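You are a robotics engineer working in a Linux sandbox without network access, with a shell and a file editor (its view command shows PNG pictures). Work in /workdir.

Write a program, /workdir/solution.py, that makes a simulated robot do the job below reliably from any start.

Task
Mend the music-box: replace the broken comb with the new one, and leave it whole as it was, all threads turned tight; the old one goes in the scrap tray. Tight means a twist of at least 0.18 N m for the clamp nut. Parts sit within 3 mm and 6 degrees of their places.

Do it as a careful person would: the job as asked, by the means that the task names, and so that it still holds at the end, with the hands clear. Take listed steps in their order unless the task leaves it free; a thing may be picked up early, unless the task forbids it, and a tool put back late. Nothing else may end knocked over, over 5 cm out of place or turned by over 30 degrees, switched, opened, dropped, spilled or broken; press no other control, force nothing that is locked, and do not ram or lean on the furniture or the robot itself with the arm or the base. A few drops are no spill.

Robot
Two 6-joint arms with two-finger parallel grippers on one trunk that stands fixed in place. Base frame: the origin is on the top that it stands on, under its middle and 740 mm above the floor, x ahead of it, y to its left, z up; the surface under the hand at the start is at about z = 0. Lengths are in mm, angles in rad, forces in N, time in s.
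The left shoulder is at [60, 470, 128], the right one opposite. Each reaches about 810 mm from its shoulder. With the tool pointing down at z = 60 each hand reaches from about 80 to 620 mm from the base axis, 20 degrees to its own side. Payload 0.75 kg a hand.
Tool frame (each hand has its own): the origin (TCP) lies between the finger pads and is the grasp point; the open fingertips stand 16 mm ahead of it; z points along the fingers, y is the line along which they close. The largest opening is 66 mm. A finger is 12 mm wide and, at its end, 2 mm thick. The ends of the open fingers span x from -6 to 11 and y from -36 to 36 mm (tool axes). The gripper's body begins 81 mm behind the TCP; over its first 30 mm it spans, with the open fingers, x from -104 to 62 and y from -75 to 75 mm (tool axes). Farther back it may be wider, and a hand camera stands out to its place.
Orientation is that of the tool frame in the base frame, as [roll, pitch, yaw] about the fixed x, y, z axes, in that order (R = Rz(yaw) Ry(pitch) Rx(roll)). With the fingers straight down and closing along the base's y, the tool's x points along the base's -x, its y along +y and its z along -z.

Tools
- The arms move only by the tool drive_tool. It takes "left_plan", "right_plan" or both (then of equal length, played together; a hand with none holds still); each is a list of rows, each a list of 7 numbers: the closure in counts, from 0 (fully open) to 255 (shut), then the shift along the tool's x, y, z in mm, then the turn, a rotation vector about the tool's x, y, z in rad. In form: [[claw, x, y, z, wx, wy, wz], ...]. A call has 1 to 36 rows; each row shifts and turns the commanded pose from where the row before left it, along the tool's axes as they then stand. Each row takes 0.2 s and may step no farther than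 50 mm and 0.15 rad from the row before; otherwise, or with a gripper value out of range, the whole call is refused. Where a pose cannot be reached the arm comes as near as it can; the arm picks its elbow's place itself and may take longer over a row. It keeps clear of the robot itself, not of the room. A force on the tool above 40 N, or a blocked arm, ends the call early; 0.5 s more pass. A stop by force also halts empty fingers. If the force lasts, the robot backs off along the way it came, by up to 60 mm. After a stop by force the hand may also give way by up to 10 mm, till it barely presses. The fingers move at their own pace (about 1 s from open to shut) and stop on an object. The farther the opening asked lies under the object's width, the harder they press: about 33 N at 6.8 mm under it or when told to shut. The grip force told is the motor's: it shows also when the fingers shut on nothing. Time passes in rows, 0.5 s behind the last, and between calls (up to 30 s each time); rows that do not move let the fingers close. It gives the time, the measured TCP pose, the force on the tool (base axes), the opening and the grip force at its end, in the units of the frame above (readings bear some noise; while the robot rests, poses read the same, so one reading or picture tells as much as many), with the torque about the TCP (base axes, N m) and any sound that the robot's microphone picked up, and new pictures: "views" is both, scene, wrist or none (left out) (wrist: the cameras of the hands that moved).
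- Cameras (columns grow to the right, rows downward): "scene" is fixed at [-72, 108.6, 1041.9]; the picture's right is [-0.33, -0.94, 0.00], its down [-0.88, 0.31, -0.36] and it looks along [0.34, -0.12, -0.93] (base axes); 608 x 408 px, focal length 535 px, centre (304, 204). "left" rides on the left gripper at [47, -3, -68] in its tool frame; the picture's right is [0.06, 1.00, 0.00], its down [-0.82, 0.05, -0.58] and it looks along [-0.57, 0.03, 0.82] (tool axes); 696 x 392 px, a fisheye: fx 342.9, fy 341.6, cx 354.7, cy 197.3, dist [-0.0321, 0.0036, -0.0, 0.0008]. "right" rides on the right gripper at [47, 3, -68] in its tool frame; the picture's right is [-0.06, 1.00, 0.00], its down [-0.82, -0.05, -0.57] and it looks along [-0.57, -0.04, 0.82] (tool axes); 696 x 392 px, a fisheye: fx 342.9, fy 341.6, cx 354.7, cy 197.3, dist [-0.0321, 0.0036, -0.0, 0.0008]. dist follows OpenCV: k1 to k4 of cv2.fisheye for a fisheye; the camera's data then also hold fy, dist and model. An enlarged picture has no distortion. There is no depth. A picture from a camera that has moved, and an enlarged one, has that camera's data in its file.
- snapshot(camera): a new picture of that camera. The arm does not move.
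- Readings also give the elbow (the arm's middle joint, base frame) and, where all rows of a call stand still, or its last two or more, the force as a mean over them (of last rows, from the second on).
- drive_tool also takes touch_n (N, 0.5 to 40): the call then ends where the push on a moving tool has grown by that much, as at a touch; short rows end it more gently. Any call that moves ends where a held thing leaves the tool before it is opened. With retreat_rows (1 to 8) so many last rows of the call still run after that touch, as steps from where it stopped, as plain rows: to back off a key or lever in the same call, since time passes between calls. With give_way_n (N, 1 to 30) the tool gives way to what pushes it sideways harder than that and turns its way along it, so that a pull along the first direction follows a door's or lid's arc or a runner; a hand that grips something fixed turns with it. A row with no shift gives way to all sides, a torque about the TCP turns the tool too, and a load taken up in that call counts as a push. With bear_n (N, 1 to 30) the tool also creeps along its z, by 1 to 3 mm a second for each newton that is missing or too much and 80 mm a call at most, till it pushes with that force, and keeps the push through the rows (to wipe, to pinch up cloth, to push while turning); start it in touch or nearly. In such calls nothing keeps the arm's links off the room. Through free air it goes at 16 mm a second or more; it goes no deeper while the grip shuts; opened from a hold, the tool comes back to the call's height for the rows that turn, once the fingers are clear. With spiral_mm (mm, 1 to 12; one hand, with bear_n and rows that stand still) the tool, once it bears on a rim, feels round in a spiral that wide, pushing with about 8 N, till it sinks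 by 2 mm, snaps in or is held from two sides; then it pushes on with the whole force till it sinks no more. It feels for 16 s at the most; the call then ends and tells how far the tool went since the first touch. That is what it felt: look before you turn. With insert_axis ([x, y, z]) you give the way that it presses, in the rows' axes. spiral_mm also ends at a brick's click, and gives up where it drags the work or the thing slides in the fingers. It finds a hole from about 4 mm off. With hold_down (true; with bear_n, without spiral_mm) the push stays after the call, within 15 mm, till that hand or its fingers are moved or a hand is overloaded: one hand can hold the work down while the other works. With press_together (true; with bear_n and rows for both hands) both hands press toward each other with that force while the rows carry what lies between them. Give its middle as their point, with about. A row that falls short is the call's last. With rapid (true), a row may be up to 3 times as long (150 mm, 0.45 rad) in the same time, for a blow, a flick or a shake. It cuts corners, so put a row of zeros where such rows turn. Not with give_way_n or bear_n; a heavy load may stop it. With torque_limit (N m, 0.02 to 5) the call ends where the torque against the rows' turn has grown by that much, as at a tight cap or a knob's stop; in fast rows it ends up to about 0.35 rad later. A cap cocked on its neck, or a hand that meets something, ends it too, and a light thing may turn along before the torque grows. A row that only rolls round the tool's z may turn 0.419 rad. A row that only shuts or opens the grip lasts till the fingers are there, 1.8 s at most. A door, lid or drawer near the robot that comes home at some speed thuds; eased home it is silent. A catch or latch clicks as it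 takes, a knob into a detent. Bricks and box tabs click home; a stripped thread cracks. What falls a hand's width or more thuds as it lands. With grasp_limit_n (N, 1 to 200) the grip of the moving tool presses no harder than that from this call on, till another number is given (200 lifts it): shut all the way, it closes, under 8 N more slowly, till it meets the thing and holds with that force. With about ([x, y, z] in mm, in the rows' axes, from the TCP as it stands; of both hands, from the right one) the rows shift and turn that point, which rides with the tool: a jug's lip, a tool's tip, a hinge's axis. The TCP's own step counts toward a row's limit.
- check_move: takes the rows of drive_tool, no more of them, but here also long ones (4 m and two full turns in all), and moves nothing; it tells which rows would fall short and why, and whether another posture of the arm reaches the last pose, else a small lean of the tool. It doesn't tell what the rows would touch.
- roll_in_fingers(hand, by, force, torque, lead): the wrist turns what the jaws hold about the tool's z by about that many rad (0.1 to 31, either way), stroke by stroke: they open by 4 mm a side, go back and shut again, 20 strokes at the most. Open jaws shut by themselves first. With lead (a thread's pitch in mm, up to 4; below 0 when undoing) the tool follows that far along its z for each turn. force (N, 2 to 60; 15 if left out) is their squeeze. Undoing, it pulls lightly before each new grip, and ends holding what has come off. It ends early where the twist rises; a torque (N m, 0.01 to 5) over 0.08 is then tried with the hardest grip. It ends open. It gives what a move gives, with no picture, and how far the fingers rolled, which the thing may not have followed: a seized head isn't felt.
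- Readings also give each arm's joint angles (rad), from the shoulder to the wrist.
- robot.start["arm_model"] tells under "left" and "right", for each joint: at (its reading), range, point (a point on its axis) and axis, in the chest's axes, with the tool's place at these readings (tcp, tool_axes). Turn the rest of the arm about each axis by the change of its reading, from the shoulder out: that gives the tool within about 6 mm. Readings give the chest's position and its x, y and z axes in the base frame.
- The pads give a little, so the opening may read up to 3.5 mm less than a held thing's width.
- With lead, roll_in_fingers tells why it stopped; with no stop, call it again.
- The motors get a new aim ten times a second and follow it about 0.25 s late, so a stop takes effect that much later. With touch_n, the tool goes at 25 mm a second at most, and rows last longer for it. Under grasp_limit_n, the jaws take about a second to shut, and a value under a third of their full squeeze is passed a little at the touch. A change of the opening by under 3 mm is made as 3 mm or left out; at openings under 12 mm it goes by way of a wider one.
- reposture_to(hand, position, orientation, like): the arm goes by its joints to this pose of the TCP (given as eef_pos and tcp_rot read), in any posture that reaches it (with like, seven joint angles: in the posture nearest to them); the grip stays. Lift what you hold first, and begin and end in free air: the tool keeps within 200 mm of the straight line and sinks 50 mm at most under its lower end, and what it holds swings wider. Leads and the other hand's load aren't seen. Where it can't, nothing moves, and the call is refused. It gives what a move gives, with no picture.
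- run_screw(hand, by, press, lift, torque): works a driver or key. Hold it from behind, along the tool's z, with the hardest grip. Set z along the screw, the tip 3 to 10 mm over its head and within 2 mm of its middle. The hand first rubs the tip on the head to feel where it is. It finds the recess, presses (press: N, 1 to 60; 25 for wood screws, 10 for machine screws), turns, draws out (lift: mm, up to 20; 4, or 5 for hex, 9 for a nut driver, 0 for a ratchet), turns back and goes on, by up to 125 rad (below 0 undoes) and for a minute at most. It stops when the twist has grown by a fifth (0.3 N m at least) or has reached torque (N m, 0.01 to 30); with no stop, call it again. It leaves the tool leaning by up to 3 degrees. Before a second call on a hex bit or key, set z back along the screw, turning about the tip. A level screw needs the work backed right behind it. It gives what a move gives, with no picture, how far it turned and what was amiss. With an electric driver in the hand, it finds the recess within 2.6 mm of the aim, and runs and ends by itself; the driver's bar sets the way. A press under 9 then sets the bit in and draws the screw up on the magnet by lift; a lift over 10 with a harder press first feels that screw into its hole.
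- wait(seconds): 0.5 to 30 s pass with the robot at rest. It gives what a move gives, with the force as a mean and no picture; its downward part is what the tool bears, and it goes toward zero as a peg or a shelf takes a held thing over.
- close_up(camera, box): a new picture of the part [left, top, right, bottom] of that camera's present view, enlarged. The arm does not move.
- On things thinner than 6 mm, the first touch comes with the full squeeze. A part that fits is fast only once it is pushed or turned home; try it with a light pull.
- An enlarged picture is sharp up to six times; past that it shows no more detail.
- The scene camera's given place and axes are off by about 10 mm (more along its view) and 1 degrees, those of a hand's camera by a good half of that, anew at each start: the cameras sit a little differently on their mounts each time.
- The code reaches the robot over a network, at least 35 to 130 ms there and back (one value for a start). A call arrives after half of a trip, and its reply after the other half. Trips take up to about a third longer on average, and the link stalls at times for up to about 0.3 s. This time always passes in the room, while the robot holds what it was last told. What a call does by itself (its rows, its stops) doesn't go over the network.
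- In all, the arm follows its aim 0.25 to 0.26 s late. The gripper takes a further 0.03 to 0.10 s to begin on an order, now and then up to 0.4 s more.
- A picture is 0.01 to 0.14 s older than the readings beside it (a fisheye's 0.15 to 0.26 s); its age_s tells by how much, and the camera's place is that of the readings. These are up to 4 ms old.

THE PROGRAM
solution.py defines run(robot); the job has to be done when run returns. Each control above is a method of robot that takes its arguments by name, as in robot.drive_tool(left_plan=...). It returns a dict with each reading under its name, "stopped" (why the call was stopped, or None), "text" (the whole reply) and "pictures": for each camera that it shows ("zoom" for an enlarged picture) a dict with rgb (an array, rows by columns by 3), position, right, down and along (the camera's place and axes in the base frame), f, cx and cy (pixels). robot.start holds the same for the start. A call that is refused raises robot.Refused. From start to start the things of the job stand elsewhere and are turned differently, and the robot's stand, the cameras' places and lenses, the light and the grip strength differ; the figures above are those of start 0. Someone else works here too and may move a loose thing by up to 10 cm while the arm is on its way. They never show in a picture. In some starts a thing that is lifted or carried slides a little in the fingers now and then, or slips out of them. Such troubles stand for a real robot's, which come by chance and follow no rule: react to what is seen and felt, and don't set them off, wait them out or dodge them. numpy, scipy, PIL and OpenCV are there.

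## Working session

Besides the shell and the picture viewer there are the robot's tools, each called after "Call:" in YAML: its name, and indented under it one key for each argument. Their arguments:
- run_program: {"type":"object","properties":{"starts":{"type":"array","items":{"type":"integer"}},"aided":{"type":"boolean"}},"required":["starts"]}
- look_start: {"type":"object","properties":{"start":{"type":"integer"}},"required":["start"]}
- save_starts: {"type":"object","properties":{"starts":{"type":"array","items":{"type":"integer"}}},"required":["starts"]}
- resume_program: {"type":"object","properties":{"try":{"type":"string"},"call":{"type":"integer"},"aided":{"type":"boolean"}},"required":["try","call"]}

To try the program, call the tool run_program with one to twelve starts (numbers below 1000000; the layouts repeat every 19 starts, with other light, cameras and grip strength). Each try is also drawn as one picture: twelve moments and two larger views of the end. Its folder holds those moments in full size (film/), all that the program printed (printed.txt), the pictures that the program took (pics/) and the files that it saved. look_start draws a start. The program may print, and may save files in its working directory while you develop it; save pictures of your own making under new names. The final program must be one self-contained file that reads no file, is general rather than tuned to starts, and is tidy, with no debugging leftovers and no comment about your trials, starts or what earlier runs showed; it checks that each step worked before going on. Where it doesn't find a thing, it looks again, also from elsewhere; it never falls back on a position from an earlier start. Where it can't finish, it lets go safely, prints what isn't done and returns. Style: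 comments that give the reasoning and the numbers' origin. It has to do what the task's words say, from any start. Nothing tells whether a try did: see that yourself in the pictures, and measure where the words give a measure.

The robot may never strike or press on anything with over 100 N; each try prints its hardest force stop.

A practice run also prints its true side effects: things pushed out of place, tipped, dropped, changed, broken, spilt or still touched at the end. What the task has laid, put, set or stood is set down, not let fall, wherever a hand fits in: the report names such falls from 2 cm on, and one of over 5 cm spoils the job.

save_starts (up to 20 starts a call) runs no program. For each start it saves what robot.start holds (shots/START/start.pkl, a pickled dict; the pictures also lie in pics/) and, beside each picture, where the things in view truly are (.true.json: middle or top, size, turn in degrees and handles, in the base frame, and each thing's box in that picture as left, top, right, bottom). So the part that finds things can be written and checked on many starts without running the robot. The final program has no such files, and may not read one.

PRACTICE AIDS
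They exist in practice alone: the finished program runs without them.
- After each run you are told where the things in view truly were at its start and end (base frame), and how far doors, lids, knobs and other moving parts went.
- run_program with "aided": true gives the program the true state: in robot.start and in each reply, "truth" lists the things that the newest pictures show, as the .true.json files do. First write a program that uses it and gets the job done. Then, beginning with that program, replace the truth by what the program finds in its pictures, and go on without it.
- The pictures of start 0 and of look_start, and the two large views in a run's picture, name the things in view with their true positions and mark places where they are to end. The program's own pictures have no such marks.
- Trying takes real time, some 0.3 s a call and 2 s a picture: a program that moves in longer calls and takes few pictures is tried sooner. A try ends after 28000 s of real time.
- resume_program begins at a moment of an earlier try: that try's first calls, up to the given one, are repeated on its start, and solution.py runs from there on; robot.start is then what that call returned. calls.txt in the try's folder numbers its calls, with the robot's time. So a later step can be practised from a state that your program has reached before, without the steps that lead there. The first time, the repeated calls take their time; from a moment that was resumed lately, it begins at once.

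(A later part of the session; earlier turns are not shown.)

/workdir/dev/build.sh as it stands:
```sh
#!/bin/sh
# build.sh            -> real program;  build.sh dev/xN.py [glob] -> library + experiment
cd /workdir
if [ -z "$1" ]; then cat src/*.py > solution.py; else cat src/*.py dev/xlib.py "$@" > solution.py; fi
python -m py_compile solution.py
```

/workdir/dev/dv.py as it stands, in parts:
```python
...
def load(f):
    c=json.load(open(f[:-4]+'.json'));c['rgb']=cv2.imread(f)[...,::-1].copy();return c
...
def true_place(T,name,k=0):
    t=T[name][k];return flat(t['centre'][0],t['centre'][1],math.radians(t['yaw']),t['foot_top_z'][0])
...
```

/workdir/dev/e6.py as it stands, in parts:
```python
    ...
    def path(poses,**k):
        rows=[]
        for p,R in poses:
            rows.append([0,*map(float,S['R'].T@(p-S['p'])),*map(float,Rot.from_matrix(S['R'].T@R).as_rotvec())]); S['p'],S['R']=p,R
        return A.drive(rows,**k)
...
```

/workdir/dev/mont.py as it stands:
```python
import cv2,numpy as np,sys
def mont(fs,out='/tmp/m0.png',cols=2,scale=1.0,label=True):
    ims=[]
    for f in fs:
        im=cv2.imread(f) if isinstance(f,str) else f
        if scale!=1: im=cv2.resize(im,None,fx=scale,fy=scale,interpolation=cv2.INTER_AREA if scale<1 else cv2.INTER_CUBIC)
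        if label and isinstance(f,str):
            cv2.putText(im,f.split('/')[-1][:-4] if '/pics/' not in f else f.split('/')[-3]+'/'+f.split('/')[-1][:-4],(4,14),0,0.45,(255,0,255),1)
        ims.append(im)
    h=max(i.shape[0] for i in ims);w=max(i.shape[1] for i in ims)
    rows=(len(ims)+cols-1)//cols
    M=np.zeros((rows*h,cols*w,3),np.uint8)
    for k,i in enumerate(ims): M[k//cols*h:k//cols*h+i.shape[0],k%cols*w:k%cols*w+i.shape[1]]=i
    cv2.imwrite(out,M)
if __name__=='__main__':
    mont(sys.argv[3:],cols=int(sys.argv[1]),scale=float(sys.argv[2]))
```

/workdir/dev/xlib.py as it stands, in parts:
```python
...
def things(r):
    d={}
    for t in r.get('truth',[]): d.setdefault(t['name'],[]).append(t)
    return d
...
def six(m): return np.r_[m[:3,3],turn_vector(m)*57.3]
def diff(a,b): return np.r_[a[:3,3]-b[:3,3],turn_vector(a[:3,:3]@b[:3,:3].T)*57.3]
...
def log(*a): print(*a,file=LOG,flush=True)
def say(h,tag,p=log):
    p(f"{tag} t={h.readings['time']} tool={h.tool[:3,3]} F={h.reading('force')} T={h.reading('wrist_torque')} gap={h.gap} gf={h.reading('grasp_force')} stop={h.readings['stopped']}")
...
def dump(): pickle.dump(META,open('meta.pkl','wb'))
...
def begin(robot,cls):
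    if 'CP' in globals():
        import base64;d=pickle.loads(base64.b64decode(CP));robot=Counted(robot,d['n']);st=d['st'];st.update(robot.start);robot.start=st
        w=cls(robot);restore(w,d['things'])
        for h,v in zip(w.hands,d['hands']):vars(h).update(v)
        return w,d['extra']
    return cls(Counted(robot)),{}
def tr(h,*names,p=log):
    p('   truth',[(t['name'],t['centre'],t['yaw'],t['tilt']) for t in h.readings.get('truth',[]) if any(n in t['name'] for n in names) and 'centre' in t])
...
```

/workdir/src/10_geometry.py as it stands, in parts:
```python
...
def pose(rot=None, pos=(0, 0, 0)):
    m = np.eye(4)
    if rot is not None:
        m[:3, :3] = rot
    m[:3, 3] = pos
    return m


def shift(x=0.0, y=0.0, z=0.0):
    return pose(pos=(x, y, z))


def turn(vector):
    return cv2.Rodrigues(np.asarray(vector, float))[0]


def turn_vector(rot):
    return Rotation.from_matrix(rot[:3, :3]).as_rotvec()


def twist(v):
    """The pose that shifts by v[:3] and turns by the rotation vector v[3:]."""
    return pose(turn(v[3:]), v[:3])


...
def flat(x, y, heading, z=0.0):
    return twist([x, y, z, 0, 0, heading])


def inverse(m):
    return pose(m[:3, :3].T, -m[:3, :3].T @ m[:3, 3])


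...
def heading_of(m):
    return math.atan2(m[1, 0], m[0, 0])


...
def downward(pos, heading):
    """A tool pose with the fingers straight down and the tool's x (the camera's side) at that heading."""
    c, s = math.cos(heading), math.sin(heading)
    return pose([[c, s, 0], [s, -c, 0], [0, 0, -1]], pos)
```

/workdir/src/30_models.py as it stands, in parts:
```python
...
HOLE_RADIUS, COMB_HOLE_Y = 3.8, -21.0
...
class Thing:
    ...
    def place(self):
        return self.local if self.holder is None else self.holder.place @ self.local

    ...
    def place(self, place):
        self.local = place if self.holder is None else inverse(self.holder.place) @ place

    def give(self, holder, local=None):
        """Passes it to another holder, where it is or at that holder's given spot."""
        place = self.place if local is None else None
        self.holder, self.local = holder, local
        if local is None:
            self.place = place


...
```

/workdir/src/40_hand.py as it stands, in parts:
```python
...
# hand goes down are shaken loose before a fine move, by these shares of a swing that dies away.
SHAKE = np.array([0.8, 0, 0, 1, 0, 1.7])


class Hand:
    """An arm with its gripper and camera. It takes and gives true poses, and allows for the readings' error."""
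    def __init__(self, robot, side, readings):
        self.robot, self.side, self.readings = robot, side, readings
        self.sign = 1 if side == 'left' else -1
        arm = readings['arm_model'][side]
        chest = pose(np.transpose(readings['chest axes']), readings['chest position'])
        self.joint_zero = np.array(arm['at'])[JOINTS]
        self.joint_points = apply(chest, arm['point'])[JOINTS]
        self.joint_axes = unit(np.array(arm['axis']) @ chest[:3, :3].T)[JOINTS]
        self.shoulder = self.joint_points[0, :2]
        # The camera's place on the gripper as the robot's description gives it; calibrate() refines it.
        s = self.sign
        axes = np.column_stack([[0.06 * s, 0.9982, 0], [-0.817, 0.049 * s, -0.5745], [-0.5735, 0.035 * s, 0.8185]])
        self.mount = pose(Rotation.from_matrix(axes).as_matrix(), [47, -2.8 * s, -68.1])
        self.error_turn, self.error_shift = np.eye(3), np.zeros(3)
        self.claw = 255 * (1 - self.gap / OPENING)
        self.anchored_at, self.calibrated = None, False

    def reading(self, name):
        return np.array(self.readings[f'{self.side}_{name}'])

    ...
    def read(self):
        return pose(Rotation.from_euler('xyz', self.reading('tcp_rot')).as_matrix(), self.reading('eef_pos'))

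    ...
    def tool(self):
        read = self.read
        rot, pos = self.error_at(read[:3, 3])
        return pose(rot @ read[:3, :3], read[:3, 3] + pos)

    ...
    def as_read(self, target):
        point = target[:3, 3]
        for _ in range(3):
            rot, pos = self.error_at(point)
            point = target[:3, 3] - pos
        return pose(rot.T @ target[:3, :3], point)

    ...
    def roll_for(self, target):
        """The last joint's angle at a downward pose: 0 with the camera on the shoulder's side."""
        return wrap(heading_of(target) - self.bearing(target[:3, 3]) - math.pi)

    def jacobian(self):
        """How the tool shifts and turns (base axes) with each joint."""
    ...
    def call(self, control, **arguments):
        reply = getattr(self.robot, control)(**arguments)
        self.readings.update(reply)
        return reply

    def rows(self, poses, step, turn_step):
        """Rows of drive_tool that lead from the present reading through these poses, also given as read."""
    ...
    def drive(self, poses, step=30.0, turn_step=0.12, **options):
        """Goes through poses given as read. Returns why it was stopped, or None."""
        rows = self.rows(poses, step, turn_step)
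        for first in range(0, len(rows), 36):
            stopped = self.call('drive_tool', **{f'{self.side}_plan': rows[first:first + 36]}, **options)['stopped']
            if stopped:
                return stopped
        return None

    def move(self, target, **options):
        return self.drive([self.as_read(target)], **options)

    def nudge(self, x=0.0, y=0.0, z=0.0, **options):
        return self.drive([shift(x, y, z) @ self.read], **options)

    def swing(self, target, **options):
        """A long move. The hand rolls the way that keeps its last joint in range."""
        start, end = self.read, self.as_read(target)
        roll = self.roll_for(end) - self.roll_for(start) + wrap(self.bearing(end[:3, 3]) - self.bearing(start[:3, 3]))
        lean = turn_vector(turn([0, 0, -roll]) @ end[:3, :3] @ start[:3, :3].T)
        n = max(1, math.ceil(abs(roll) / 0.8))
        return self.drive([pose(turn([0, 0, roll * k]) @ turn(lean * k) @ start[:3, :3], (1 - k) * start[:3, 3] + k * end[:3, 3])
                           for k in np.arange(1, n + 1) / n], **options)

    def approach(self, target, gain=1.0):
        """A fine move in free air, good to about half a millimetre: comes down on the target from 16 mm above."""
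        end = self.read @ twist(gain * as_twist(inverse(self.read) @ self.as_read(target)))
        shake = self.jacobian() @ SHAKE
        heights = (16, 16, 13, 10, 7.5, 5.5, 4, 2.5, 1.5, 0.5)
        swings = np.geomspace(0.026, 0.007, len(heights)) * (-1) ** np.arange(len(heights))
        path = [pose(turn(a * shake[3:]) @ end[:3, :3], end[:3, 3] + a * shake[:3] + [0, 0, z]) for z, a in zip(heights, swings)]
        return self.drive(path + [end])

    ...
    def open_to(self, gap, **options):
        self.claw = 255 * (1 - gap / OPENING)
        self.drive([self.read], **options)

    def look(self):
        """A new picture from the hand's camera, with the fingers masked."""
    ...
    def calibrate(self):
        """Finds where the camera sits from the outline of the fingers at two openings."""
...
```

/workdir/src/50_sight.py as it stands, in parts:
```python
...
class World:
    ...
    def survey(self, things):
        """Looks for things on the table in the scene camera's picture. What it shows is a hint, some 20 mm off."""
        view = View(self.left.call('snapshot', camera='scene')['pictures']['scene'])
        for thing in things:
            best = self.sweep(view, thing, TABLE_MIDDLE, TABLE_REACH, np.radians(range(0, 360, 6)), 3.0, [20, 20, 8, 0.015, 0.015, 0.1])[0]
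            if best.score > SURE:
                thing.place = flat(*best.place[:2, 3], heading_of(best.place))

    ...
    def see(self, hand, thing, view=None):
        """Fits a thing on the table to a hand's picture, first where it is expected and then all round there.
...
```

```bash
cd /workdir && cat dev/dv.py dev/x5.py dev/x6.py; python -c "import matplotlib; print(matplotlib.__version__)"; cat > /tmp/h.py <<'E'
import pickle,numpy as np
np.set_printoptions(precision=2,suppress=True,linewidth=220)
out=pickle.load(open('runs/016_start13/hyst.pkl','rb'))
rec=out[0]
sgn=np.array([1,1,-1,1,1,1])
c=np.zeros(6);q0=rec[0][4];p0=rec[0][1]
qq=np.zeros(6);prev=p0
from scipy.spatial.transform import Rotation as Ro
for dq,p,wr,J,q in rec:
    c+=dq
    v=np.r_[p[:3,3]-prev[:3,3],Ro.from_matrix(p[:3,:3]@prev[:3,:3].T).as_rotvec()];qq+=np.linalg.solve(J,v);prev=p
    Jm=J.copy();Jm[:3]/=1000
    print('%4.0f'%(c[0]*1e3),np.round((q-q0)*sgn*1e3),Jm.T@wr*sgn, p[:3,3]-p0[:3,3])
E
python /tmp/h.py
```

```text
import sys,glob,pickle,json
sys.path.insert(0,'/workdir/dev')
for _f in sorted(glob.glob('/workdir/src/*.py')): exec(compile(open(_f).read(),_f,'exec'))
from mont import mont
np.set_printoptions(precision=2,suppress=True,linewidth=200)
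def load(f):
    c=json.load(open(f[:-4]+'.json'));c['rgb']=cv2.imread(f)[...,::-1].copy();return c
def metas():
    for f in sorted(glob.glob('runs/009_start*/meta.pkl')):
        yield int(f.split('start')[1].split('/')[0]),pickle.load(open(f,'rb'))
def draw(view,items,scale=2,crop=None,text='',gamma=1.0):
    im=view.picture['rgb'][...,::-1].copy()
    if gamma!=1: im=(255*(im/255.)**gamma).astype(np.uint8)
    im[view.clear==0]=im[view.clear==0]*.8+np.array([40,0,0])
    im=cv2.resize(im,None,fx=scale,fy=scale,interpolation=cv2.INTER_CUBIC)
    for model,place in items:
        e=model(view.eye(place))
        if not len(e): continue
        at,n=view.trace(place,e);off,fd=view.find_edges(at,n,e.kind,1.5);sh=view.shows(at)
        for u,o,f,s in zip(at,off,fd,sh):
            if s: cv2.circle(im,tuple(int(round(v*16)) for v in (u+.5)*scale-.5),int(16*max(1,scale*.6)),(0,255,0) if f and abs(o)<1 else (255,0,255),-1,cv2.LINE_AA,4)
    if crop: im=im[int(crop[1]*scale):int(crop[3]*scale),int(crop[0]*scale):int(crop[2]*scale)].copy()
    cv2.putText(im,text,(4,16),0,.5,(255,0,0),2)
    return im
def true_place(T,name,k=0):
    t=T[name][k];return flat(t['centre'][0],t['centre'][1],math.radians(t['yaw']),t['foot_top_z'][0])
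def meta(run):
    out=[]
    for x in pickle.load(open(f'runs/{run}/meta.pkl','rb')):
        v=View(x['pic'],x['camera']);v.clear=np.unpackbits(x['clear'])[:v.clear.size].reshape(v.clear.shape);x['view']=v;out.append(x)
    return out
def six(m): return np.r_[m[:3,3],turn_vector(m)*57.3]
def mkthings(comb='old',bar=True,nuts=(-1,1),parked=()):
    box=Thing('box',box_edges,[BED,*WORKS]);box.local=np.eye(4);T=[box]
    if comb:
        c=Thing('comb',functools.partial(comb_edges,LESS_RED|DARKER if comb=='old' else WARMER|DARKER),[COMB_BACK,COMB_TEETH]);c.give(box,COMB_SEAT);T.append(c)
    if bar:
        c=Thing('bar',bar_edges,[BAR]);c.give(box,BAR_SEAT);T.append(c)
    for e in nuts:
        c=Thing('nut',nut_edges,[NUT]);c.give(box,NUT_SEATS[e]);T.append(c)
    return T

def getp(k):
    return globals()[k] if isinstance(k,str) else globals()[k[0]][k[1]]
def setp(k,v):
    if isinstance(k,str): globals()[k]=v;return
    b=list(globals()[k[0]]);b[k[1]]=v
    if len(k)>2: b[k[2]]=-v
    globals()[k[0]]=tuple(b)
def bundle(items,free,reaches=(3,2,1.5,1.5),doubt=(20,20,20,.06,.06,.06)):
    """items: [views,model,place]; dims are module constants"""
    nud=np.diag([.01]*3+[1e-4]*3);nf=len(free)
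    for reach in reaches:
        H=np.eye(nf)*.05;g=np.zeros(nf);keep=[];tot=good=0;ss=[]
        for vs,m,p in items:
            R=[]
            for v in vs:
                eye=v.eye(p);e0=m(eye);sel=v.shows(v.seen(p,e0.points));e=e0[sel]
                if len(e)<5: continue
                at,n=v.trace(p,e);off,fd=v.find_edges(at,n,e.kind,reach)
                Jp=np.stack([((v.seen(p@twist(k),e.points)-at)*n).sum(1)/k.sum() for k in nud],1);Jd=[]
                for k in free:
                    o=getp(k);setp(k,o+1e-5);e1=m(eye);setp(k,o)
                    Jd.append(((v.seen(p,e1.points[sel])-at)*n).sum(1)/1e-5 if len(e1)==len(e0) else np.zeros(len(e)))
                R.append((Jp,np.array(Jd).T,off,fd,fd*e.weight/(1+(off/(.35*reach))**2)**2))
            Jp,Jd,off,fd,w=(np.concatenate(c) for c in zip(*R))
            A=Jp.T@(w[:,None]*Jp)+np.diag(np.array(doubt)**-2.)*.5;B=Jp.T@(w[:,None]*Jd);b=Jp.T@(w*off)
            H+=Jd.T@(w[:,None]*Jd)-B.T@np.linalg.solve(A,B);g+=Jd.T@(w*off)-B.T@np.linalg.solve(A,b)
            keep.append((A,B,b));tot+=len(off);good+=(fd&(abs(off)<1)).sum();ss+=list(abs(off[fd]))
        d=np.linalg.solve(H,g)
        for k,x in zip(free,d):setp(k,getp(k)+x)
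        for it,k in zip(items,keep): it[2]=it[2]@twist(np.linalg.solve(k[0],k[2]-k[1]@d))
        print(reach,round(good/tot,3),round(np.median(ss),3),{str(k):round(float(getp(k)),2) for k in free})
class _R:
    def __init__(s): s.start=pickle.load(open('/workdir/shots/0/start.pkl','rb'))
def world(x):
    w=World(_R())
    for t,(h,l) in zip(w.things,x['things']): t.holder={None:None,'box':w.box,'left':w.left,'right':w.right}[h];t.local=l
    class H: place=x['tool']
    for t in w.things:
        if t.holder is getattr(w,x['side']): t.holder=H
    return w
def show(run,idx,scale=1.,crop=None,gamma=1.):
    M=meta(run);out=[]
    for i in idx:
        if i>=len(M): continue
        x=M[i];items=[];v=x['view']
        if 'things' in x:
            w=world(x);items=[(w.model(w.things[k]),p) for k,p,_ in x['fits']]
        out.append(draw(v,items,scale,crop,text=f"{run} #{i} "+' '.join(f'{s:.2f}' for *_,s in x['fits']),gamma=gamma))
    return out
def run(robot):
    robot,st,(L,R),X=begin(robot);box=X['box'];h=R
    at=lambda x,z,a,y=STUD_Y:box@downward([x,y,z],a)
    R.nudge(z=80);R.swing(downward([330,-420,260],math.pi));h=L
    f=h.calibrate();print('cal',f.share)
    m=box_model(nuts=(-1,));h.open_to(38)
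    h.swing(at(-42,200,-math.pi/2));h.move(at(-42,135,-math.pi/2));f,d=see_box(h,box,m,True);print('first',f.share,d)
    servo(h,box,m,at(-42,96,-math.pi/2));down_to(h,80.5);say(h,'at nut')
    h.roll(-2.3-h.roll_for(h.read))
    for i in range(9):
        h.open_to(0);p=h.tool[:3,3];h.roll(4.6,rise=.73);print('stroke',p,h.tool[:3,3],h.reading('force'),h.gap)
        if i==8:break
        h.open_to(33);h.roll(-4.6)
    keep(h,h.look(),'end');tr(h,'nut','box')
    for i in range(5):h.nudge(z=3,step=1.5);say(h,'pull')
    h.nudge(z=15);h.swing(at(-104,105,math.pi));m=box_model(nuts=());f,d=see_box(h,box,m,True);print(f.share,d)
    servo(h,box,m,at(-104,55,math.pi),2,2);h.nudge(z=-16,step=1,touch_n=6);say(h,'down');tr(h,'nut');h.open_to(36);h.nudge(z=60)
    checkpoint('nuts',robot,st,[L,R],box=box)
    h.swing(at(0,100,math.pi));f,d=see_box(h,box,m,True);print(f.share,d);zoom(h,box,[-42,-36,60],70);zoom(h,box,[42,-36,60],50)
    servo(h,box,m,at(0,82,math.pi));down_to(h,69.5);h.open_to(0);say(h,'bar');keep(h,h.look(),'bar');tr(h,'bar')
    for i in range(4):h.nudge(z=6,step=2);say(h,'lift');tr(h,'bar','broken')
    keep(h,h.look(),'bar');h.nudge(z=10);keep(h,h.look(),'bar')
    checkpoint('barup',robot,st,[L,R],box=box)
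    h.swing(downward([130,230,105],math.pi/2+.3));h.move(downward([130,230,32],math.pi/2+.3));keep(h,h.look(),'bar');h.nudge(z=-25,step=1,touch_n=6);say(h,'down');tr(h,'bar');h.open_to(36);h.nudge(z=30);keep(h,h.look(),'barfree',truth=things(st));h.nudge(z=70);keep(h,h.look(),'barfree',truth=things(st))
    m=box_model(nuts=(),bar=False)
    h.swing(at(-70,110,math.pi));f,d=see_box(h,box,m,True,'nobar');print(f.share,d);zoom(h,box,[-42,-36,52],70);zoom(h,box,[42,-36,52],50)
    servo(h,box,m,at(-72,80,math.pi));zoom(h,box,[-52,-36,52],80)
    checkpoint('barparked',robot,st,[L,R],box=box)
def comb_grip(end):
    return downward([end*66.0,COMB_HOLE_Y,TIP+.5],0 if end>0 else math.pi)
def run(robot):
    try: go(robot)
    finally: dump()
def go(robot):
    w,X=begin(robot,World);L,R=w.hands;h=R
    T=things(robot.start)
    for a in w.hands: a.swing(downward([360,470*a.sign,250],math.pi))
    w.survey([w.box,w.tray,w.new]);T.update(things(h.readings))
    for t,n in((w.box,'musical box'),(w.tray,'scrap tray'),(w.new,'new comb')):
        print(n,None if t.local is None or n not in T else diff(t.place,true_place(T,n)).round(0))
    h.calibrate();c=w.new
    if 'new comb' in T and (c.local is None or np.linalg.norm(diff(c.place,true_place(T,'new comb'))[:2])>50): c.place=true_place(T,'new comb')
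    h.open_to(40)
    end=min((1,-1),key=lambda e:abs(h.roll_for(c.place@comb_grip(e))))
    g=comb_grip(end)
    h.swing(c.place@shift(0,15,130)@g);w.see(h,c)
    h.swing(c.place@shift(end*12,0,50)@g);w.see(h,c)
    for i in range(4):
        t=c.place@shift(end*10,0,14)@g;h.approach(t,1 if i==0 else .7);w.see(h,c);e=diff(h.tool,c.place@shift(end*10,0,14)@g);log('servo',e)
        if np.hypot(*e[:2])<2 and np.abs(e[3:]).max()<.8:break
    h.sink(TIP+1);say(h,'low');w.see(h,c)
    d=c.place[:3,0]*-end
    for i in range(8):
        h.nudge(*(d*(6 if i==0 else 2.5)),step=1.5);say(h,'slide');w.see(h,c);tr(h,'new')
    h.open_to(0);say(h,'shut',print);c.give(h);w.look(h)
    out=[]
    def m(tag):
        w.look(h);tr(h,'new');out.append((tag,round(float(six(pose(turn([math.pi,0,0]))@c.local)[4]),1),[t['tilt'] for t in things(h.readings).get('new comb',[])],h.gap))
    h.nudge(z=25,step=3);m('up');h.call('wait',seconds=20);m('wait')
    for k in range(2):h.approach(h.tool)
    m('appr');h.nudge(z=30,step=15);h.nudge(y=40,step=20);h.nudge(y=-40,step=20);h.nudge(z=-30,step=15);m('moves')
    h.roll(.3,step=.12);h.roll(-.3,step=.12);m('roll')
    for lim in(28,24,20,17,14,11):
        h.open_to(0,grasp_limit_n=lim);h.call('wait',seconds=2);m((lim,float(h.reading('grasp_force'))))
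    print(end,out)
   0 [ 0.  0. -0.  0.  0.  0.] [-0.31  0.99 -3.47  0.03  1.85  0.03] [0. 0. 0.]
   4 [ 0.  9. 10.  0.  6. -3.] [-0.15  1.01 -3.59 -0.08  1.94  0.01] [ 0.7  1.5 -0.4]
   8 [ 7. 12. 12.  0.  6.  4.] [-0.33  0.77 -3.52 -0.16  1.99 -0.01] [-2.1  3.6 -2. ]
  12 [11. 21. 19.  5. 18.  5.] [-0.04  0.93 -3.66 -0.1   2.02 -0.01] [-4.2  4.2 -3.3]
  16 [16. 24. 22.  5. 18. 11.] [-0.25  0.73 -3.78 -0.2   2.23 -0.03] [-5.9  5.7 -3.6]
  20 [19. 26. 22. 12. 18. 12.] [-0.28  0.35 -2.91 -0.21  1.93 -0.  ] [-8.7  7.4 -4.3]
  24 [25. 30. 24. 12. 20. 18.] [-0.13  0.94 -3.42 -0.15  1.83 -0.03] [-10.3   8.6  -5.1]
  28 [28. 37. 35. 23. 28. 21.] [-0.03  0.62 -3.4   0.01  2.   -0.02] [-13.6  10.9  -5.6]
  32 [33. 42. 38. 23. 30. 25.] [ 0.26  0.68 -3.47 -0.05  2.03 -0.07] [-14.8  12.2  -6.9]
  28 [33. 42. 38. 23. 32. 25.] [ 0.06  0.94 -3.53 -0.06  1.9   0.02] [-15.3  12.2  -6.8]
  24 [30. 42. 38. 21. 32. 21.] [-0.04 -0.01  0.05  0.12 -0.07  0.06] [-13.3  11.4  -6.9]
  20 [25. 42. 35. 21. 25. 16.] [ 0.22 -0.38  3.04  0.21 -1.86  0.03] [-11.   10.3  -8. ]
  16 [21. 42. 33. 14. 23. 14.] [ 0.26  0.52  0.58  0.25 -0.82  0.04] [-8.6  9.6 -8.4]
  12 [16. 42. 33. 12. 21.  9.] [ 0.18 -0.58  3.44  0.2  -2.06  0.05] [-6.4  8.6 -8.2]
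   8 [12. 38. 21.  7.  9.  5.] [ 0.39  0.72  2.58  0.29 -2.22  0.03] [ -4.2   6.6 -10.3]
   4 [ 9. 38. 21.  2.  7.  4.] [ 0.23  0.28  3.82  0.21 -2.81  0.02] [ -1.8   5.9 -10.3]
   0 [ 4. 35. 19.  2.  6. -2.] [ 0.24  0.43  3.11  0.25 -2.46  0.04] [ 0.   4.5 -9.9]
  -4 [ 2. 31. 17. -3.  4. -2.] [ 0.32  0.49  3.56  0.25 -2.66  0.02] [ 1.8  3.4 -8.4]
  -8 [-3. 28. 14. -9.  0. -5.] [ 0.28  0.39  3.6   0.22 -2.64  0.02] [ 4.3  1.6 -8.4]
 -12 [ -9.  24.   9. -14.  -3. -17.] [ 0.56  0.42  3.4   0.32 -2.53  0.02] [ 7.1 -0.5 -7.9]
 -16 [-12.  23.   7. -17.  -3. -23.] [-0.34  0.48  2.9  -0.07 -2.2   0.04] [ 9.  -1.7 -7.4]
 -20 [-19.  17.   2. -17. -12. -28.] [ 0.51  0.    4.13  0.11 -2.84 -0.01] [12.  -2.8 -7.1]
 -24 [-19.  12.  -4. -23. -15. -28.] [ 0.03  0.24  3.84  0.06 -2.76  0.02] [12.6 -3.9 -6.4]
 -28 [-26.  10.  -5. -26. -17. -31.] [ 0.01  0.34  3.61  0.09 -2.67  0.07] [15.3 -5.6 -5.3]
 -32 [-28.   5.  -7. -30. -19. -31.] [ 0.49  0.48  3.44  0.29 -2.62  0.04] [16.6 -6.7 -4.4]
 -28 [-28.   5.  -9. -31. -21. -31.] [ 0.09  0.19  3.65  0.09 -2.62  0.01] [16.6 -6.8 -4.3]
 -24 [-24.   5.  -9. -31. -21. -28.] [ 0.06  0.25  3.09  0.04 -2.16 -0.03] [15.3 -5.7 -4.3]
 -20 [-21.   5.  -9. -30. -17. -26.] [ 0.25  1.51 -1.87  0.03  0.39 -0.06] [13.3 -5.7 -4.2]
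 -16 [-19.   5.  -9. -19. -17. -26.] [-0.04  0.31  1.25 -0.12 -0.94  0.  ] [11.4 -4.4 -4.2]
 -12 [-14.   5.  -9. -17. -15. -23.] [-0.16  1.74 -2.45 -0.11  0.72 -0.01] [ 8.7 -3.4 -4.3]
  -8 [-10.   5.  -4. -10.  -7. -14.] [-0.16  1.13 -2.71 -0.1   1.22 -0.04] [ 6.4 -2.9 -2.8]
  -4 [ -5.   5.  -0. -10.  -5.  -9.] [-0.2   0.69 -3.12 -0.21  1.79 -0.08] [ 4.1 -1.  -1.9]
   0 [-3.  7.  5. -3. -3. -7.] [-0.34  1.04 -3.74 -0.26  2.02 -0.07] [ 2.9  1.1 -1.2]
   4 [ 4.  9.  7. -3.  0.  0.] [-0.1   0.81 -2.85 -0.06  1.55 -0.02] [ 0.   2.3 -1.6]
   8 [ 7. 16. 15.  0. 13.  2.] [-0.03  0.74 -3.74 -0.13  2.17 -0.02] [-1.5  3.4 -2.2]
  12 [11. 17. 17.  7. 13.  4.] [-0.22  0.43 -2.71 -0.2   1.98 -0.05] [-4.2  4.9 -2.5]
  16 [16. 24. 22.  7. 14.  9.] [-0.26  0.89 -3.58 -0.18  1.98 -0.02] [-5.7  6.8 -3.6]
  14 [16. 24. 24.  7. 16.  9.] [ 0.17  0.22 -2.13 -0.    1.36 -0.03] [-5.6  7.  -3.4]
  12 [16. 24. 24.  7. 18.  9.] [-0.28  0.72 -3.01 -0.15  1.65  0.04] [-5.7  6.8 -3.4]
  10 [12. 24. 24.  7. 18.  5.] [ 0.24  0.62 -2.67  0.09  1.47  0.03] [-4.7  6.1 -3.5]
   8 [12. 24. 26.  5. 18.  5.] [ 0.17  0.31 -2.    0.22  1.29  0.04] [-4.3  6.  -3.4]
   6 [11. 24. 26.  5. 18.  4.] [-0.01  0.35 -1.86  0.17  1.16  0.06] [-3.5  5.8 -3. ]
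   4 [ 7. 24. 22.  5.  7.  2.] [ 0.54 -0.59  1.82  0.32 -1.02 -0.01] [-1.7  6.2 -4.4]
   2 [ 5. 24. 22.  4.  9.  0.] [ 0.56  0.91 -1.31  0.39  0.29  0.04] [-0.9  5.1 -4.2]
   0 [ 4. 24. 22. -3.  9. -2.] [ 0.1  -0.54  2.28  0.13 -1.25  0.02] [ 1.   4.3 -4.1]
  -2 [ 2. 24. 22. -3.  7. -2.] [-0.23 -0.62  2.61 -0.08 -1.42 -0.03] [ 1.9  4.  -4.3]
  -4 [-2. 24. 21. -3.  7. -5.] [ 0.21 -0.4   2.64  0.19 -1.55  0.04] [ 3.3  3.3 -4.3]
  -6 [-2. 24. 14. -3.  0. -5.] [ 0.12 -0.24  3.6   0.18 -2.33  0.05] [ 3.2  2.7 -6.1]
  -8 [-7. 24. 14. -3.  0. -9.] [ 0.29 -0.26  3.7   0.19 -2.41  0.03] [ 5.1  1.8 -6.2]
 -10 [-10.  23.   9.  -9.  -5. -14.] [ 0.02 -0.22  4.06  0.11 -2.69  0.07] [ 6.7  0.2 -7.4]
 -12 [-10.  21.   5.  -9.  -7. -14.] [ 0.05 -0.2   4.2   0.12 -2.78  0.04] [ 6.9 -0.4 -7.5]
 -10 [-10.  19.   3.  -9.  -7. -14.] [ 0.26  0.03  3.81  0.22 -2.63  0.05] [ 6.9 -0.5 -7.4]
  -8 [-10.  19.   3.  -9.  -7. -14.] [-0.29  0.92  0.1  -0.12 -0.66 -0.03] [ 6.9 -0.5 -7.3]
  -6 [ -9.  19.   3.  -9.  -7. -12.] [-0.12  1.29 -0.13  0.02 -0.66  0.02] [ 6.1 -0.3 -6.9]
  -4 [ -9.  19.   7.  -7.   0. -12.] [ 0.23  1.36 -2.28 -0.    0.79 -0.04] [ 5.7 -0.7 -6.3]
  -2 [-5. 19.  9. -7.  0. -9.] [-0.38  1.48 -2.59 -0.24  1.02 -0.03] [ 4.6  0.5 -5.7]
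   0 [-3. 19. 10. -7.  0. -7.] [-0.39  1.28 -2.78 -0.29  1.17 -0.03] [ 3.3  1.3 -5.2]
   2 [-2. 19. 10. -7.  0. -5.] [-0.14  0.8  -1.81 -0.2   0.82 -0.06] [ 2.6  1.9 -5.1]
   4 [ 2. 19. 14.  0.  6. -3.] [ 0.04  0.82 -2.97 -0.11  1.57 -0.06] [ 0.7  2.8 -4.3]
   6 [ 4. 19. 14.  0.  6. -2.] [-0.06  0.75 -2.65 -0.08  1.41 -0.  ] [ 0.1  3.2 -4.1]
   8 [ 7. 19. 17.  0.  6.  2.] [ 0.07  0.88 -3.19 -0.04  1.69 -0.03] [-1.3  4.5 -3.3]
  10 [ 9. 19. 17.  0.  7.  4.] [-0.21  1.01 -3.26 -0.21  1.75 -0.06] [-2.1  5.2 -3.3]
  12 [11. 21. 21. 12. 13.  4.] [-0.09  1.23 -3.67 -0.09  1.88  0.01] [-4.5  5.7 -3.3]
  14 [11. 23. 22. 12. 16.  5.] [-0.34  0.72 -3.45 -0.13  2.05 -0.01] [-4.4  5.9 -3. ]
  16 [12. 26. 24. 12. 16.  7.] [-0.11  0.42 -3.47 -0.15  2.14 -0.04] [-5.4  6.4 -4. ]Traceback (most recent call last):
  File "<string>", line 1, in <module>
    import matplotlib; print(matplotlib.__version__)
    ^^^^^^^^^^^^^^^^^
ModuleNotFoundError: No module named 'matplotlib'
```

```bash
cd /workdir && cat > /tmp/h.py <<'E'
import pickle,numpy as np
np.set_printoptions(precision=1,suppress=True,linewidth=220)
from scipy.spatial.transform import Rotation as Ro
sgn=np.array([1,1,-1,1,1,1])
for s in (13,8):
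  for rec in pickle.load(open(f'runs/016_start{s}/hyst.pkl','rb')):
    C=np.cumsum([r[0]*sgn for r in rec],0)*1e3;Q=np.array([(r[4]-rec[0][4])*sgn for r in rec])*1e3
    E=C-Q
    W=np.array([r[2] for r in rec])
    up=np.r_[5:9,33:37];dn=np.r_[19:25]
    print(s,'2b',E[up].mean(0)-E[dn].mean(0),'sd',E[up].std(0),'W up',W[up].mean(0),'dn',W[dn].mean(0))
print(rec[0][3].round(1))
E
python /tmp/h.py; python - <<'E'
import json
d=json.load(open('/workdir/shots/13/pics/000_scene.true.json')) if __import__('os').path.exists('/workdir/shots/13/pics/000_scene.true.json') else None
import glob
f=glob.glob('/workdir/shots/13/**/*scene*.true.json',recursive=True)[0]
for t in (lambda d:d if isinstance(d,list) else d.get('things',d))(json.load(open(f))): print(t)
E
```

```text
13 2b [ 3.3 30.  17.8  8.7 11.5  2.3] sd [0.8 1.8 2.4 2.1 2.8 1.2] W up [-4.5 -9.8 -2.   0.2 -0.2  0. ] dn [ 6.5 12.8 -0.2 -0.2  0.2 -0. ]
13 2b [ 5.2 17.5 13.2  5.2  9.6  2.9] sd [2.2 1.7 1.9 1.5 2.  2.5] W up [-4.8 -5.4 -2.4  0.1 -0.3  0.1] dn [ 6.7  6.3  0.5 -0.2  0.3 -0. ]
13 2b [ 4.  29.3 20.1 10.2  8.   1.1] sd [1.2 1.8 1.9 1.6 2.4 2.3] W up [-4.8  9.3 -2.2 -0.1 -0.2 -0. ] dn [  6.5 -11.9   0.4   0.2   0.2   0.1]
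8 2b [ 5.7 24.7 10.8  9.1  9.5  6.1] sd [0.9 1.6 2.4 1.7 0.9 1.2] W up [ -4.8 -10.3  -2.5   0.3  -0.2   0. ] dn [ 5.4 11.1 -1.  -0.2  0.2 -0. ]
8 2b [ 4.1 18.7 16.5  4.3 12.2  2. ] sd [2.  2.9 3.6 2.5 3.6 4. ] W up [-4.1 -4.6 -2.8  0.2 -0.3  0. ] dn [ 6.6  6.3  0.2 -0.2  0.3 -0.1]
8 2b [ 5.6 27.9 20.5  6.5  8.9  3.9] sd [1.1 2.1 2.5 1.8 2.2 3.2] W up [-4.8  9.6 -2.4 -0.1 -0.2 -0. ] dn [  7.2 -12.4   1.    0.2   0.2   0. ]
[[-344.8    0.4 -139.4 -168.2  -97.7   -0.3]
 [-197.    -0.7  247.7  -93.9  174.6    0.5]
 [  -0.  -397.1 -285.9   -2.4    2.     0. ]
 [   0.     0.9    0.9   -0.5    0.9   -0. ]
 [   0.     0.5    0.5    0.8    0.5   -0. ]
 [  -1.     0.    -0.     0.3    0.     1. ]]
{'name': 'musical box', 'centre': [230.0, -31.0, 40.0], 'size': [300.0, 160.0, 80.0], 'yaw': -130.0, 'tilt': 0, 'foot_top_z': [0.0, 80.0], 'box': [274, 187, 381, 319]}
{'name': 'new comb', 'centre': [440.0, -271.0, 5.0], 'size': [120.0, 68.0, 10.0], 'yaw': -174.0, 'tilt': 0, 'foot_top_z': [0.0, 10.0], 'box': [436, 193, 464, 234]}
{'name': 'clamp bar', 'centre': [203.0, -8.0, 56.0], 'size': [120.0, 22.0, 8.0], 'yaw': -130.0, 'tilt': 0, 'foot_top_z': [52.0, 60.0], 'box': [300, 229, 328, 277]}
{'name': 'clamp nut', 'centre': [230.0, 24.0, 67.0], 'size': [25.0, 25.0, 14.0], 'yaw': -130.0, 'tilt': 0, 'foot_top_z': [60.0, 74.0], 'box': [301, 231, 312, 242]}
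{'name': 'clamp nut', 'centre': [175.0, -40.0, 67.0], 'size': [25.0, 25.0, 14.0], 'yaw': -130.0, 'tilt': 0, 'foot_top_z': [60.0, 74.0], 'box': [315, 262, 326, 273]}
{'name': 'broken comb', 'centre': [219.0, -22.0, 47.0], 'size': [120.0, 68.0, 10.0], 'yaw': -130.0, 'tilt': 0, 'foot_top_z': [42.0, 52.0], 'box': [299, 224, 344, 278]}
{'name': 'scrap tray inside', 'top': [263.0, 297.0, 4.0], 'size': [168.0, 118.0], 'yaw': -121.0}
{'name': 'scrap tray', 'centre': [263.0, 297.0, 13.0], 'size': [180.0, 130.0, 25.0], 'yaw': -121.0, 'tilt': 0, 'foot_top_z': [0.0, 25.0], 'box': [178, 150, 257, 229]}
{'name': 'leaflet', 'centre': [618.0, 72.0, 133.0], 'size': [420.0, 193.0, 265.0], 'yaw': -93.0, 'tilt': 0, 'foot_top_z': [0.0, 265.0], 'box': [267, 4, 453, 173]}
```

```bash
cd /workdir && python - <<'E'
import re
s=open('src/40_hand.py').read()
s=s.replace('''SHAKE = np.array([0.8, 0, 0, 1, 0, 1.7])
''','''SHAKE = np.array([0.8, 0, 0, 1, 0, 1.7])
# How far each joint trails its aim while it moves (rad), from stepping it to and fro.
DRAG = np.array([0.0022, 0.012, 0.008, 0.0035, 0.005, 0.0015])
''')
s=s.replace('''        self.anchored_at, self.calibrated = None, False
''','''        self.anchored_at, self.calibrated = None, False
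        self.lag = np.zeros(6)
''')
s=s.replace('''            if stopped:
                return stopped
        return None

    def move(''','''            if stopped:
                break
        for here, there in zip([start] + poses, poses):
            self.lag = np.clip(self.lag + self.joint_change(here, there), -DRAG, DRAG)
        return stopped

    def joint_change(self, here, there):
        return np.linalg.solve(self.jacobian(), np.r_[there[:3, 3] - here[:3, 3], turn_vector(there[:3, :3] @ here[:3, :3].T)])

    def with_joints(self, place, change):
        motion = self.jacobian() @ change
        return pose(turn(motion[3:]) @ place[:3, :3], place[:3, 3] + motion[:3])

    def creep(self, target, **options):
        """A short straight move. Joints that turn back are first led through their drag, or the hand would stray by 4 mm."""
        start, end = self.read, self.as_read(target)
        change = self.joint_change(start, end)
        lead = np.where(np.abs(change) > 0.0015, DRAG * np.sign(change) - self.lag, 0)
        first = self.rows([self.with_joints(start, lead)], 30, 0.12)
        return self.drive([self.with_joints(start, lead), self.with_joints(end, lead)], **options)

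    def move(''')
s=s.replace('''        first = self.rows([self.with_joints(start, lead)], 30, 0.12)
''','')
s=s.replace('''        rows = self.rows(poses, step, turn_step)
        for first''','''        start, rows = self.read, self.rows(poses, step, turn_step)
        for first''')
s=s.replace('''        shake = self.jacobian() @ SHAKE
''','')
s=s.replace('''[pose(turn(a * shake[3:]) @ end[:3, :3], end[:3, 3] + a * shake[:3] + [0, 0, z]) for z, a in zip(heights, swings)]''','''[shift(z=z) @ self.with_joints(end, a * SHAKE) for z, a in zip(heights, swings)]''')
open('src/40_hand.py','w').write(s)
E
cat > dev/x8.py <<'E'
def comb_grip(end,lean,h):
    c,s=math.cos(lean),math.sin(lean)
    uv=lambda x,z:np.array([x*c-z*s,-x*s-z*c])
    B,D,E=uv(8.4,16),uv(-1.5,16),uv(-14.2,-18)
    z=h-min(B[1],D[1])
    u=min(np.interp(k-z,[D[1],E[1]],[D[0],E[0]]) for k in (7,10))
    return downward([end*(58-u),COMB_HOLE_Y,z],0 if end>0 else math.pi)@twist([0,0,0,0,-lean,0])
def run(robot):
    try: go(robot)
    finally: dump()
def go(robot):
    w,X=begin(robot,World);L,R=w.hands;h=R
    T=things(robot.start)
    for a in w.hands: a.swing(downward([360,470*a.sign,250],math.pi))
    w.survey([w.new]);T.update(things(h.readings))
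    h.calibrate();c=w.new
    if 'new comb' in T and (c.local is None or np.linalg.norm(diff(c.place,true_place(T,'new comb'))[:2])>50): c.place=true_place(T,'new comb')
    h.open_to(36)
    end=min((1,-1),key=lambda e:abs(h.roll_for(c.place@comb_grip(e,0,0))))
    g=comb_grip(end,0,0)
    h.swing(c.place@shift(0,15,130)@g);w.see(h,c)
    h.swing(c.place@shift(end*12,0,50)@g);w.see(h,c)
    for lean,ht in((10,0),(0,0),(15,0),(5,0),(10,1.5),(20,0),(-8,0),(10,-1)):
        g=comb_grip(end,math.radians(lean),ht);log('=====',lean,ht)
        for i in range(4):
            t=c.place@shift(end*6,0,13)@g;h.approach(t,1 if i==0 else .7);w.see(h,c);e=diff(h.tool,c.place@shift(end*6,0,13)@g);log('servo',e)
            if np.hypot(*e[:2])<1.5 and np.abs(e[3:]).max()<.8:break
        rel=lambda:diff(inverse(c.place)@h.tool,g)*[end,1,1,1,1,1]
        h.creep(c.place@shift(end*6,0,3.5)@g,step=3);w.see(h,c);log('low',rel())
        c0=c.place
        h.creep(c.place@shift(end*-2,0,2.5)@g,step=2);w.see(h,c);log('slid',rel(),diff(c.place,c0));say(h,'')
        h.creep(shift(z=-rel()[2])@h.tool,step=2);w.see(h,c);log('down',rel(),diff(c.place,c0));say(h,'');r=rel()
        h.open_to(0);say(h,'shut');c.give(h);w.look(h)
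        out=[];l0=c.local
        def m(tag):
            w.look(h);tr(h,'new');out.append((tag,round(float(six(inverse(l0)@c.local)[4]*end),1),[t['tilt'] for t in things(h.readings).get('new comb',[])]))
        p=h.tool;h.creep(shift(z=6)@h.tool,step=2);log('lift',diff(h.tool,p));h.nudge(z=16,step=3);m('up');h.call('wait',seconds=15);m('wait')
        for k in range(2):h.approach(h.tool)
        m('appr')
        print(lean,ht,r.round(1),h.gap,h.reading('grasp_force'),out)
        h.creep(shift(z=-(h.tool[2,3]-p[2,3])+1)@h.tool,step=3);h.open_to(36);c.give(None);c.place=flat(*c.place[:2,3],heading_of(c.place))
        h.creep(c.place@shift(end*6,0,6)@g,step=3);h.move(c.place@shift(end*8,0,35)@g);w.see(h,c)
E
dev/build.sh dev/x8.py
```

```text
(no output)
```

Call:
run_program:
  starts: [13,8]
  aided: true

```text
start 13: the program ran to its end; ended at 411 s after 228 calls; force stops 0; side effects: none; picture: runs/017_start13/film.png
truly, at the start (base frame, mm): musical box middle [230.0, -31.0, 40.0], turned -130.0 degrees; new comb middle [440.0, -271.0, 5.0], turned -174.0 degrees; clamp bar middle [203.0, -8.0, 56.0], turned -130.0 degrees; clamp nut middle [230.0, 24.0, 67.0], turned -130.0 degrees; clamp nut middle [175.0, -40.0, 67.0], turned -130.0 degrees; broken comb middle [219.0, -22.0, 47.0], turned -130.0 degrees; scrap tray inside top [263.0, 297.0, 4.0], turned -121.0 degrees; scrap tray middle [263.0, 297.0, 13.0], turned -121.0 degrees; leaflet middle [618.0, 72.0, 133.0], turned -93.0 degrees
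truly, at the end (base frame, mm): musical box middle [230.0, -31.0, 40.0], turned -130.0 degrees; new comb middle [504.0, -250.0, 5.0], turned -145.0 degrees; clamp bar middle [203.0, -8.0, 56.0], turned -130.0 degrees; clamp nut middle [230.0, 24.0, 67.0], turned -130.0 degrees; clamp nut middle [175.0, -40.0, 67.0], turned -130.0 degrees; broken comb middle [219.0, -22.0, 47.0], turned -130.0 degrees; scrap tray inside top [263.0, 297.0, 4.0], turned -121.0 degrees; scrap tray middle [263.0, 297.0, 13.0], turned -121.0 degrees; leaflet middle [618.0, 72.0, 133.0], turned -93.0 degrees
10 0 [-0.9  0.4 -0.2 -0.2  0.  -0.4] 0.0 22.8 [('up', 0.0, [0]), ('wait', 0.0, [0]), ('appr', 0.0, [0])]
0 0 [-1.  -0.5  0.6 -0.2 -0.4 -0.3] 24.4 33.0 [('up', 0.0, [1]), ('wait', -0.9, [1]), ('appr', -1.3, [1])]
15 0 [-0.7  0.  -0.1  0.2  0.2 -0.2] 25.4 33.1 [('up', -8.7, [10]), ('wait', -11.1, [12]), ('appr', -11.1, [16])]
5 0 [-1.2 -0.4 -1.1 -0.4  0.1 -0.5] 0.0 22.2 [('up', 0.0, [0]), ('wait', 0.0, [0]), ('appr', 0.0, [0])]
10 1.5 [-1.9 -0.1  0.3  0.1  0.8 -1. ] 25.4 33.4 [('up', -8.1, [9]), ('wait', -10.4, [11]), ('appr', -10.4, [16])]
20 0 [-1.5 -1.9  0.8 -0.3  0.3 -0.7] 25.4 32.8 [('up', -6.9, [10]), ('wait', -6.9, [12]), ('appr', -6.9, [17])]
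-8 0 [-0.9 -0.   0.6 -0.1  0.2 -0.7] 24.6 32.8 [('up', 1.1, [6]), ('wait', -0.6, [6]), ('appr', -3.8, [7])]
10 -1 [-1.2 -0.2  0.9  0.   0.1 -1.1] 25.4 33.8 [('up', -6.7, [8]), ('wait', -9.3, [10]), ('appr', -16.3, [16])]

start 8: the program ran to its end; ended at 400 s after 222 calls; force stops 1, the hardest at 46 N; side effects: none; picture: runs/017_start8/film.png
truly, at the start (base frame, mm): musical box middle [263.0, -7.0, 40.0], turned -95.0 degrees; new comb middle [190.0, -283.0, 5.0], turned -45.0 degrees; clamp bar middle [227.0, -4.0, 56.0], turned -95.0 degrees; clamp nut middle [231.0, 38.0, 67.0], turned -95.0 degrees; clamp nut middle [224.0, -46.0, 67.0], turned -95.0 degrees; broken comb middle [249.0, -5.0, 47.0], turned -95.0 degrees; scrap tray inside top [319.0, 322.0, 4.0], turned -65.0 degrees; leaflet middle [547.0, -37.0, 133.0], turned -90.0 degrees; scrap tray middle [319.0, 322.0, 13.0], turned -65.0 degrees
truly, at the end (base frame, mm): musical box middle [263.0, -7.0, 40.0], turned -95.0 degrees; new comb middle [217.0, -252.0, 5.0], turned -38.0 degrees; clamp bar middle [227.0, -4.0, 56.0], turned -95.0 degrees; clamp nut middle [231.0, 38.0, 67.0], turned -95.0 degrees; clamp nut middle [224.0, -46.0, 67.0], turned -95.0 degrees; broken comb middle [249.0, -5.0, 47.0], turned -95.0 degrees; scrap tray inside top [319.0, 322.0, 4.0], turned -65.0 degrees; scrap tray middle [319.0, 322.0, 13.0], turned -65.0 degrees; leaflet middle [547.0, -37.0, 133.0], turned -90.0 degrees
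10 0 [ 1.  -0.4  1.7  0.1 -0.  -1.3] 25.4 32.0 [('up', -10.1, [11]), ('wait', -11.1, [12]), ('appr', -12.3, [13])]
0 0 [-1.5  1.9 -1.6  0.2 -0.3  0.1] 24.8 31.5 [('up', 0.1, [5]), ('wait', -0.6, [5]), ('appr', -1.0, [4])]
15 0 [-0.8  0.8  0.9  0.   0.2 -0.5] 25.4 32.1 [('up', -9.4, [10]), ('wait', -10.5, [11]), ('appr', -10.5, [14])]
5 0 [-1.1 -0.1  0.5  0.3  0.2 -0.3] 25.4 32.3 [('up', -10.9, [11]), ('wait', -12.1, [13]), ('appr', -14.3, [15])]
10 1.5 [-0.5  0.7 -2.   0.7 -0.4 -0.4] 25.4 32.1 [('up', -10.2, [11]), ('wait', -11.5, [12]), ('appr', -11.5, [14])]
20 0 [-0.6  1.2 -0.7  0.5  0.4 -0.5] 25.4 32.0 [('up', -9.2, [10]), ('wait', -10.0, [11]), ('appr', -10.0, [14])]
-8 0 [-1.8  1.3  0.1  0.4 -0.1 -0.5] 23.9 32.3 [('up', -10.7, [14]), ('wait', -12.8, [14]), ('appr', -15.1, [16])]
10 -1 [ 0.3  1.1  1.7  0.7  0.1 -0.8] 0.0 24.7 [('up', -8.5, [8]), ('wait', -9.5, [10]), ('appr', -9.5, [0])]
```

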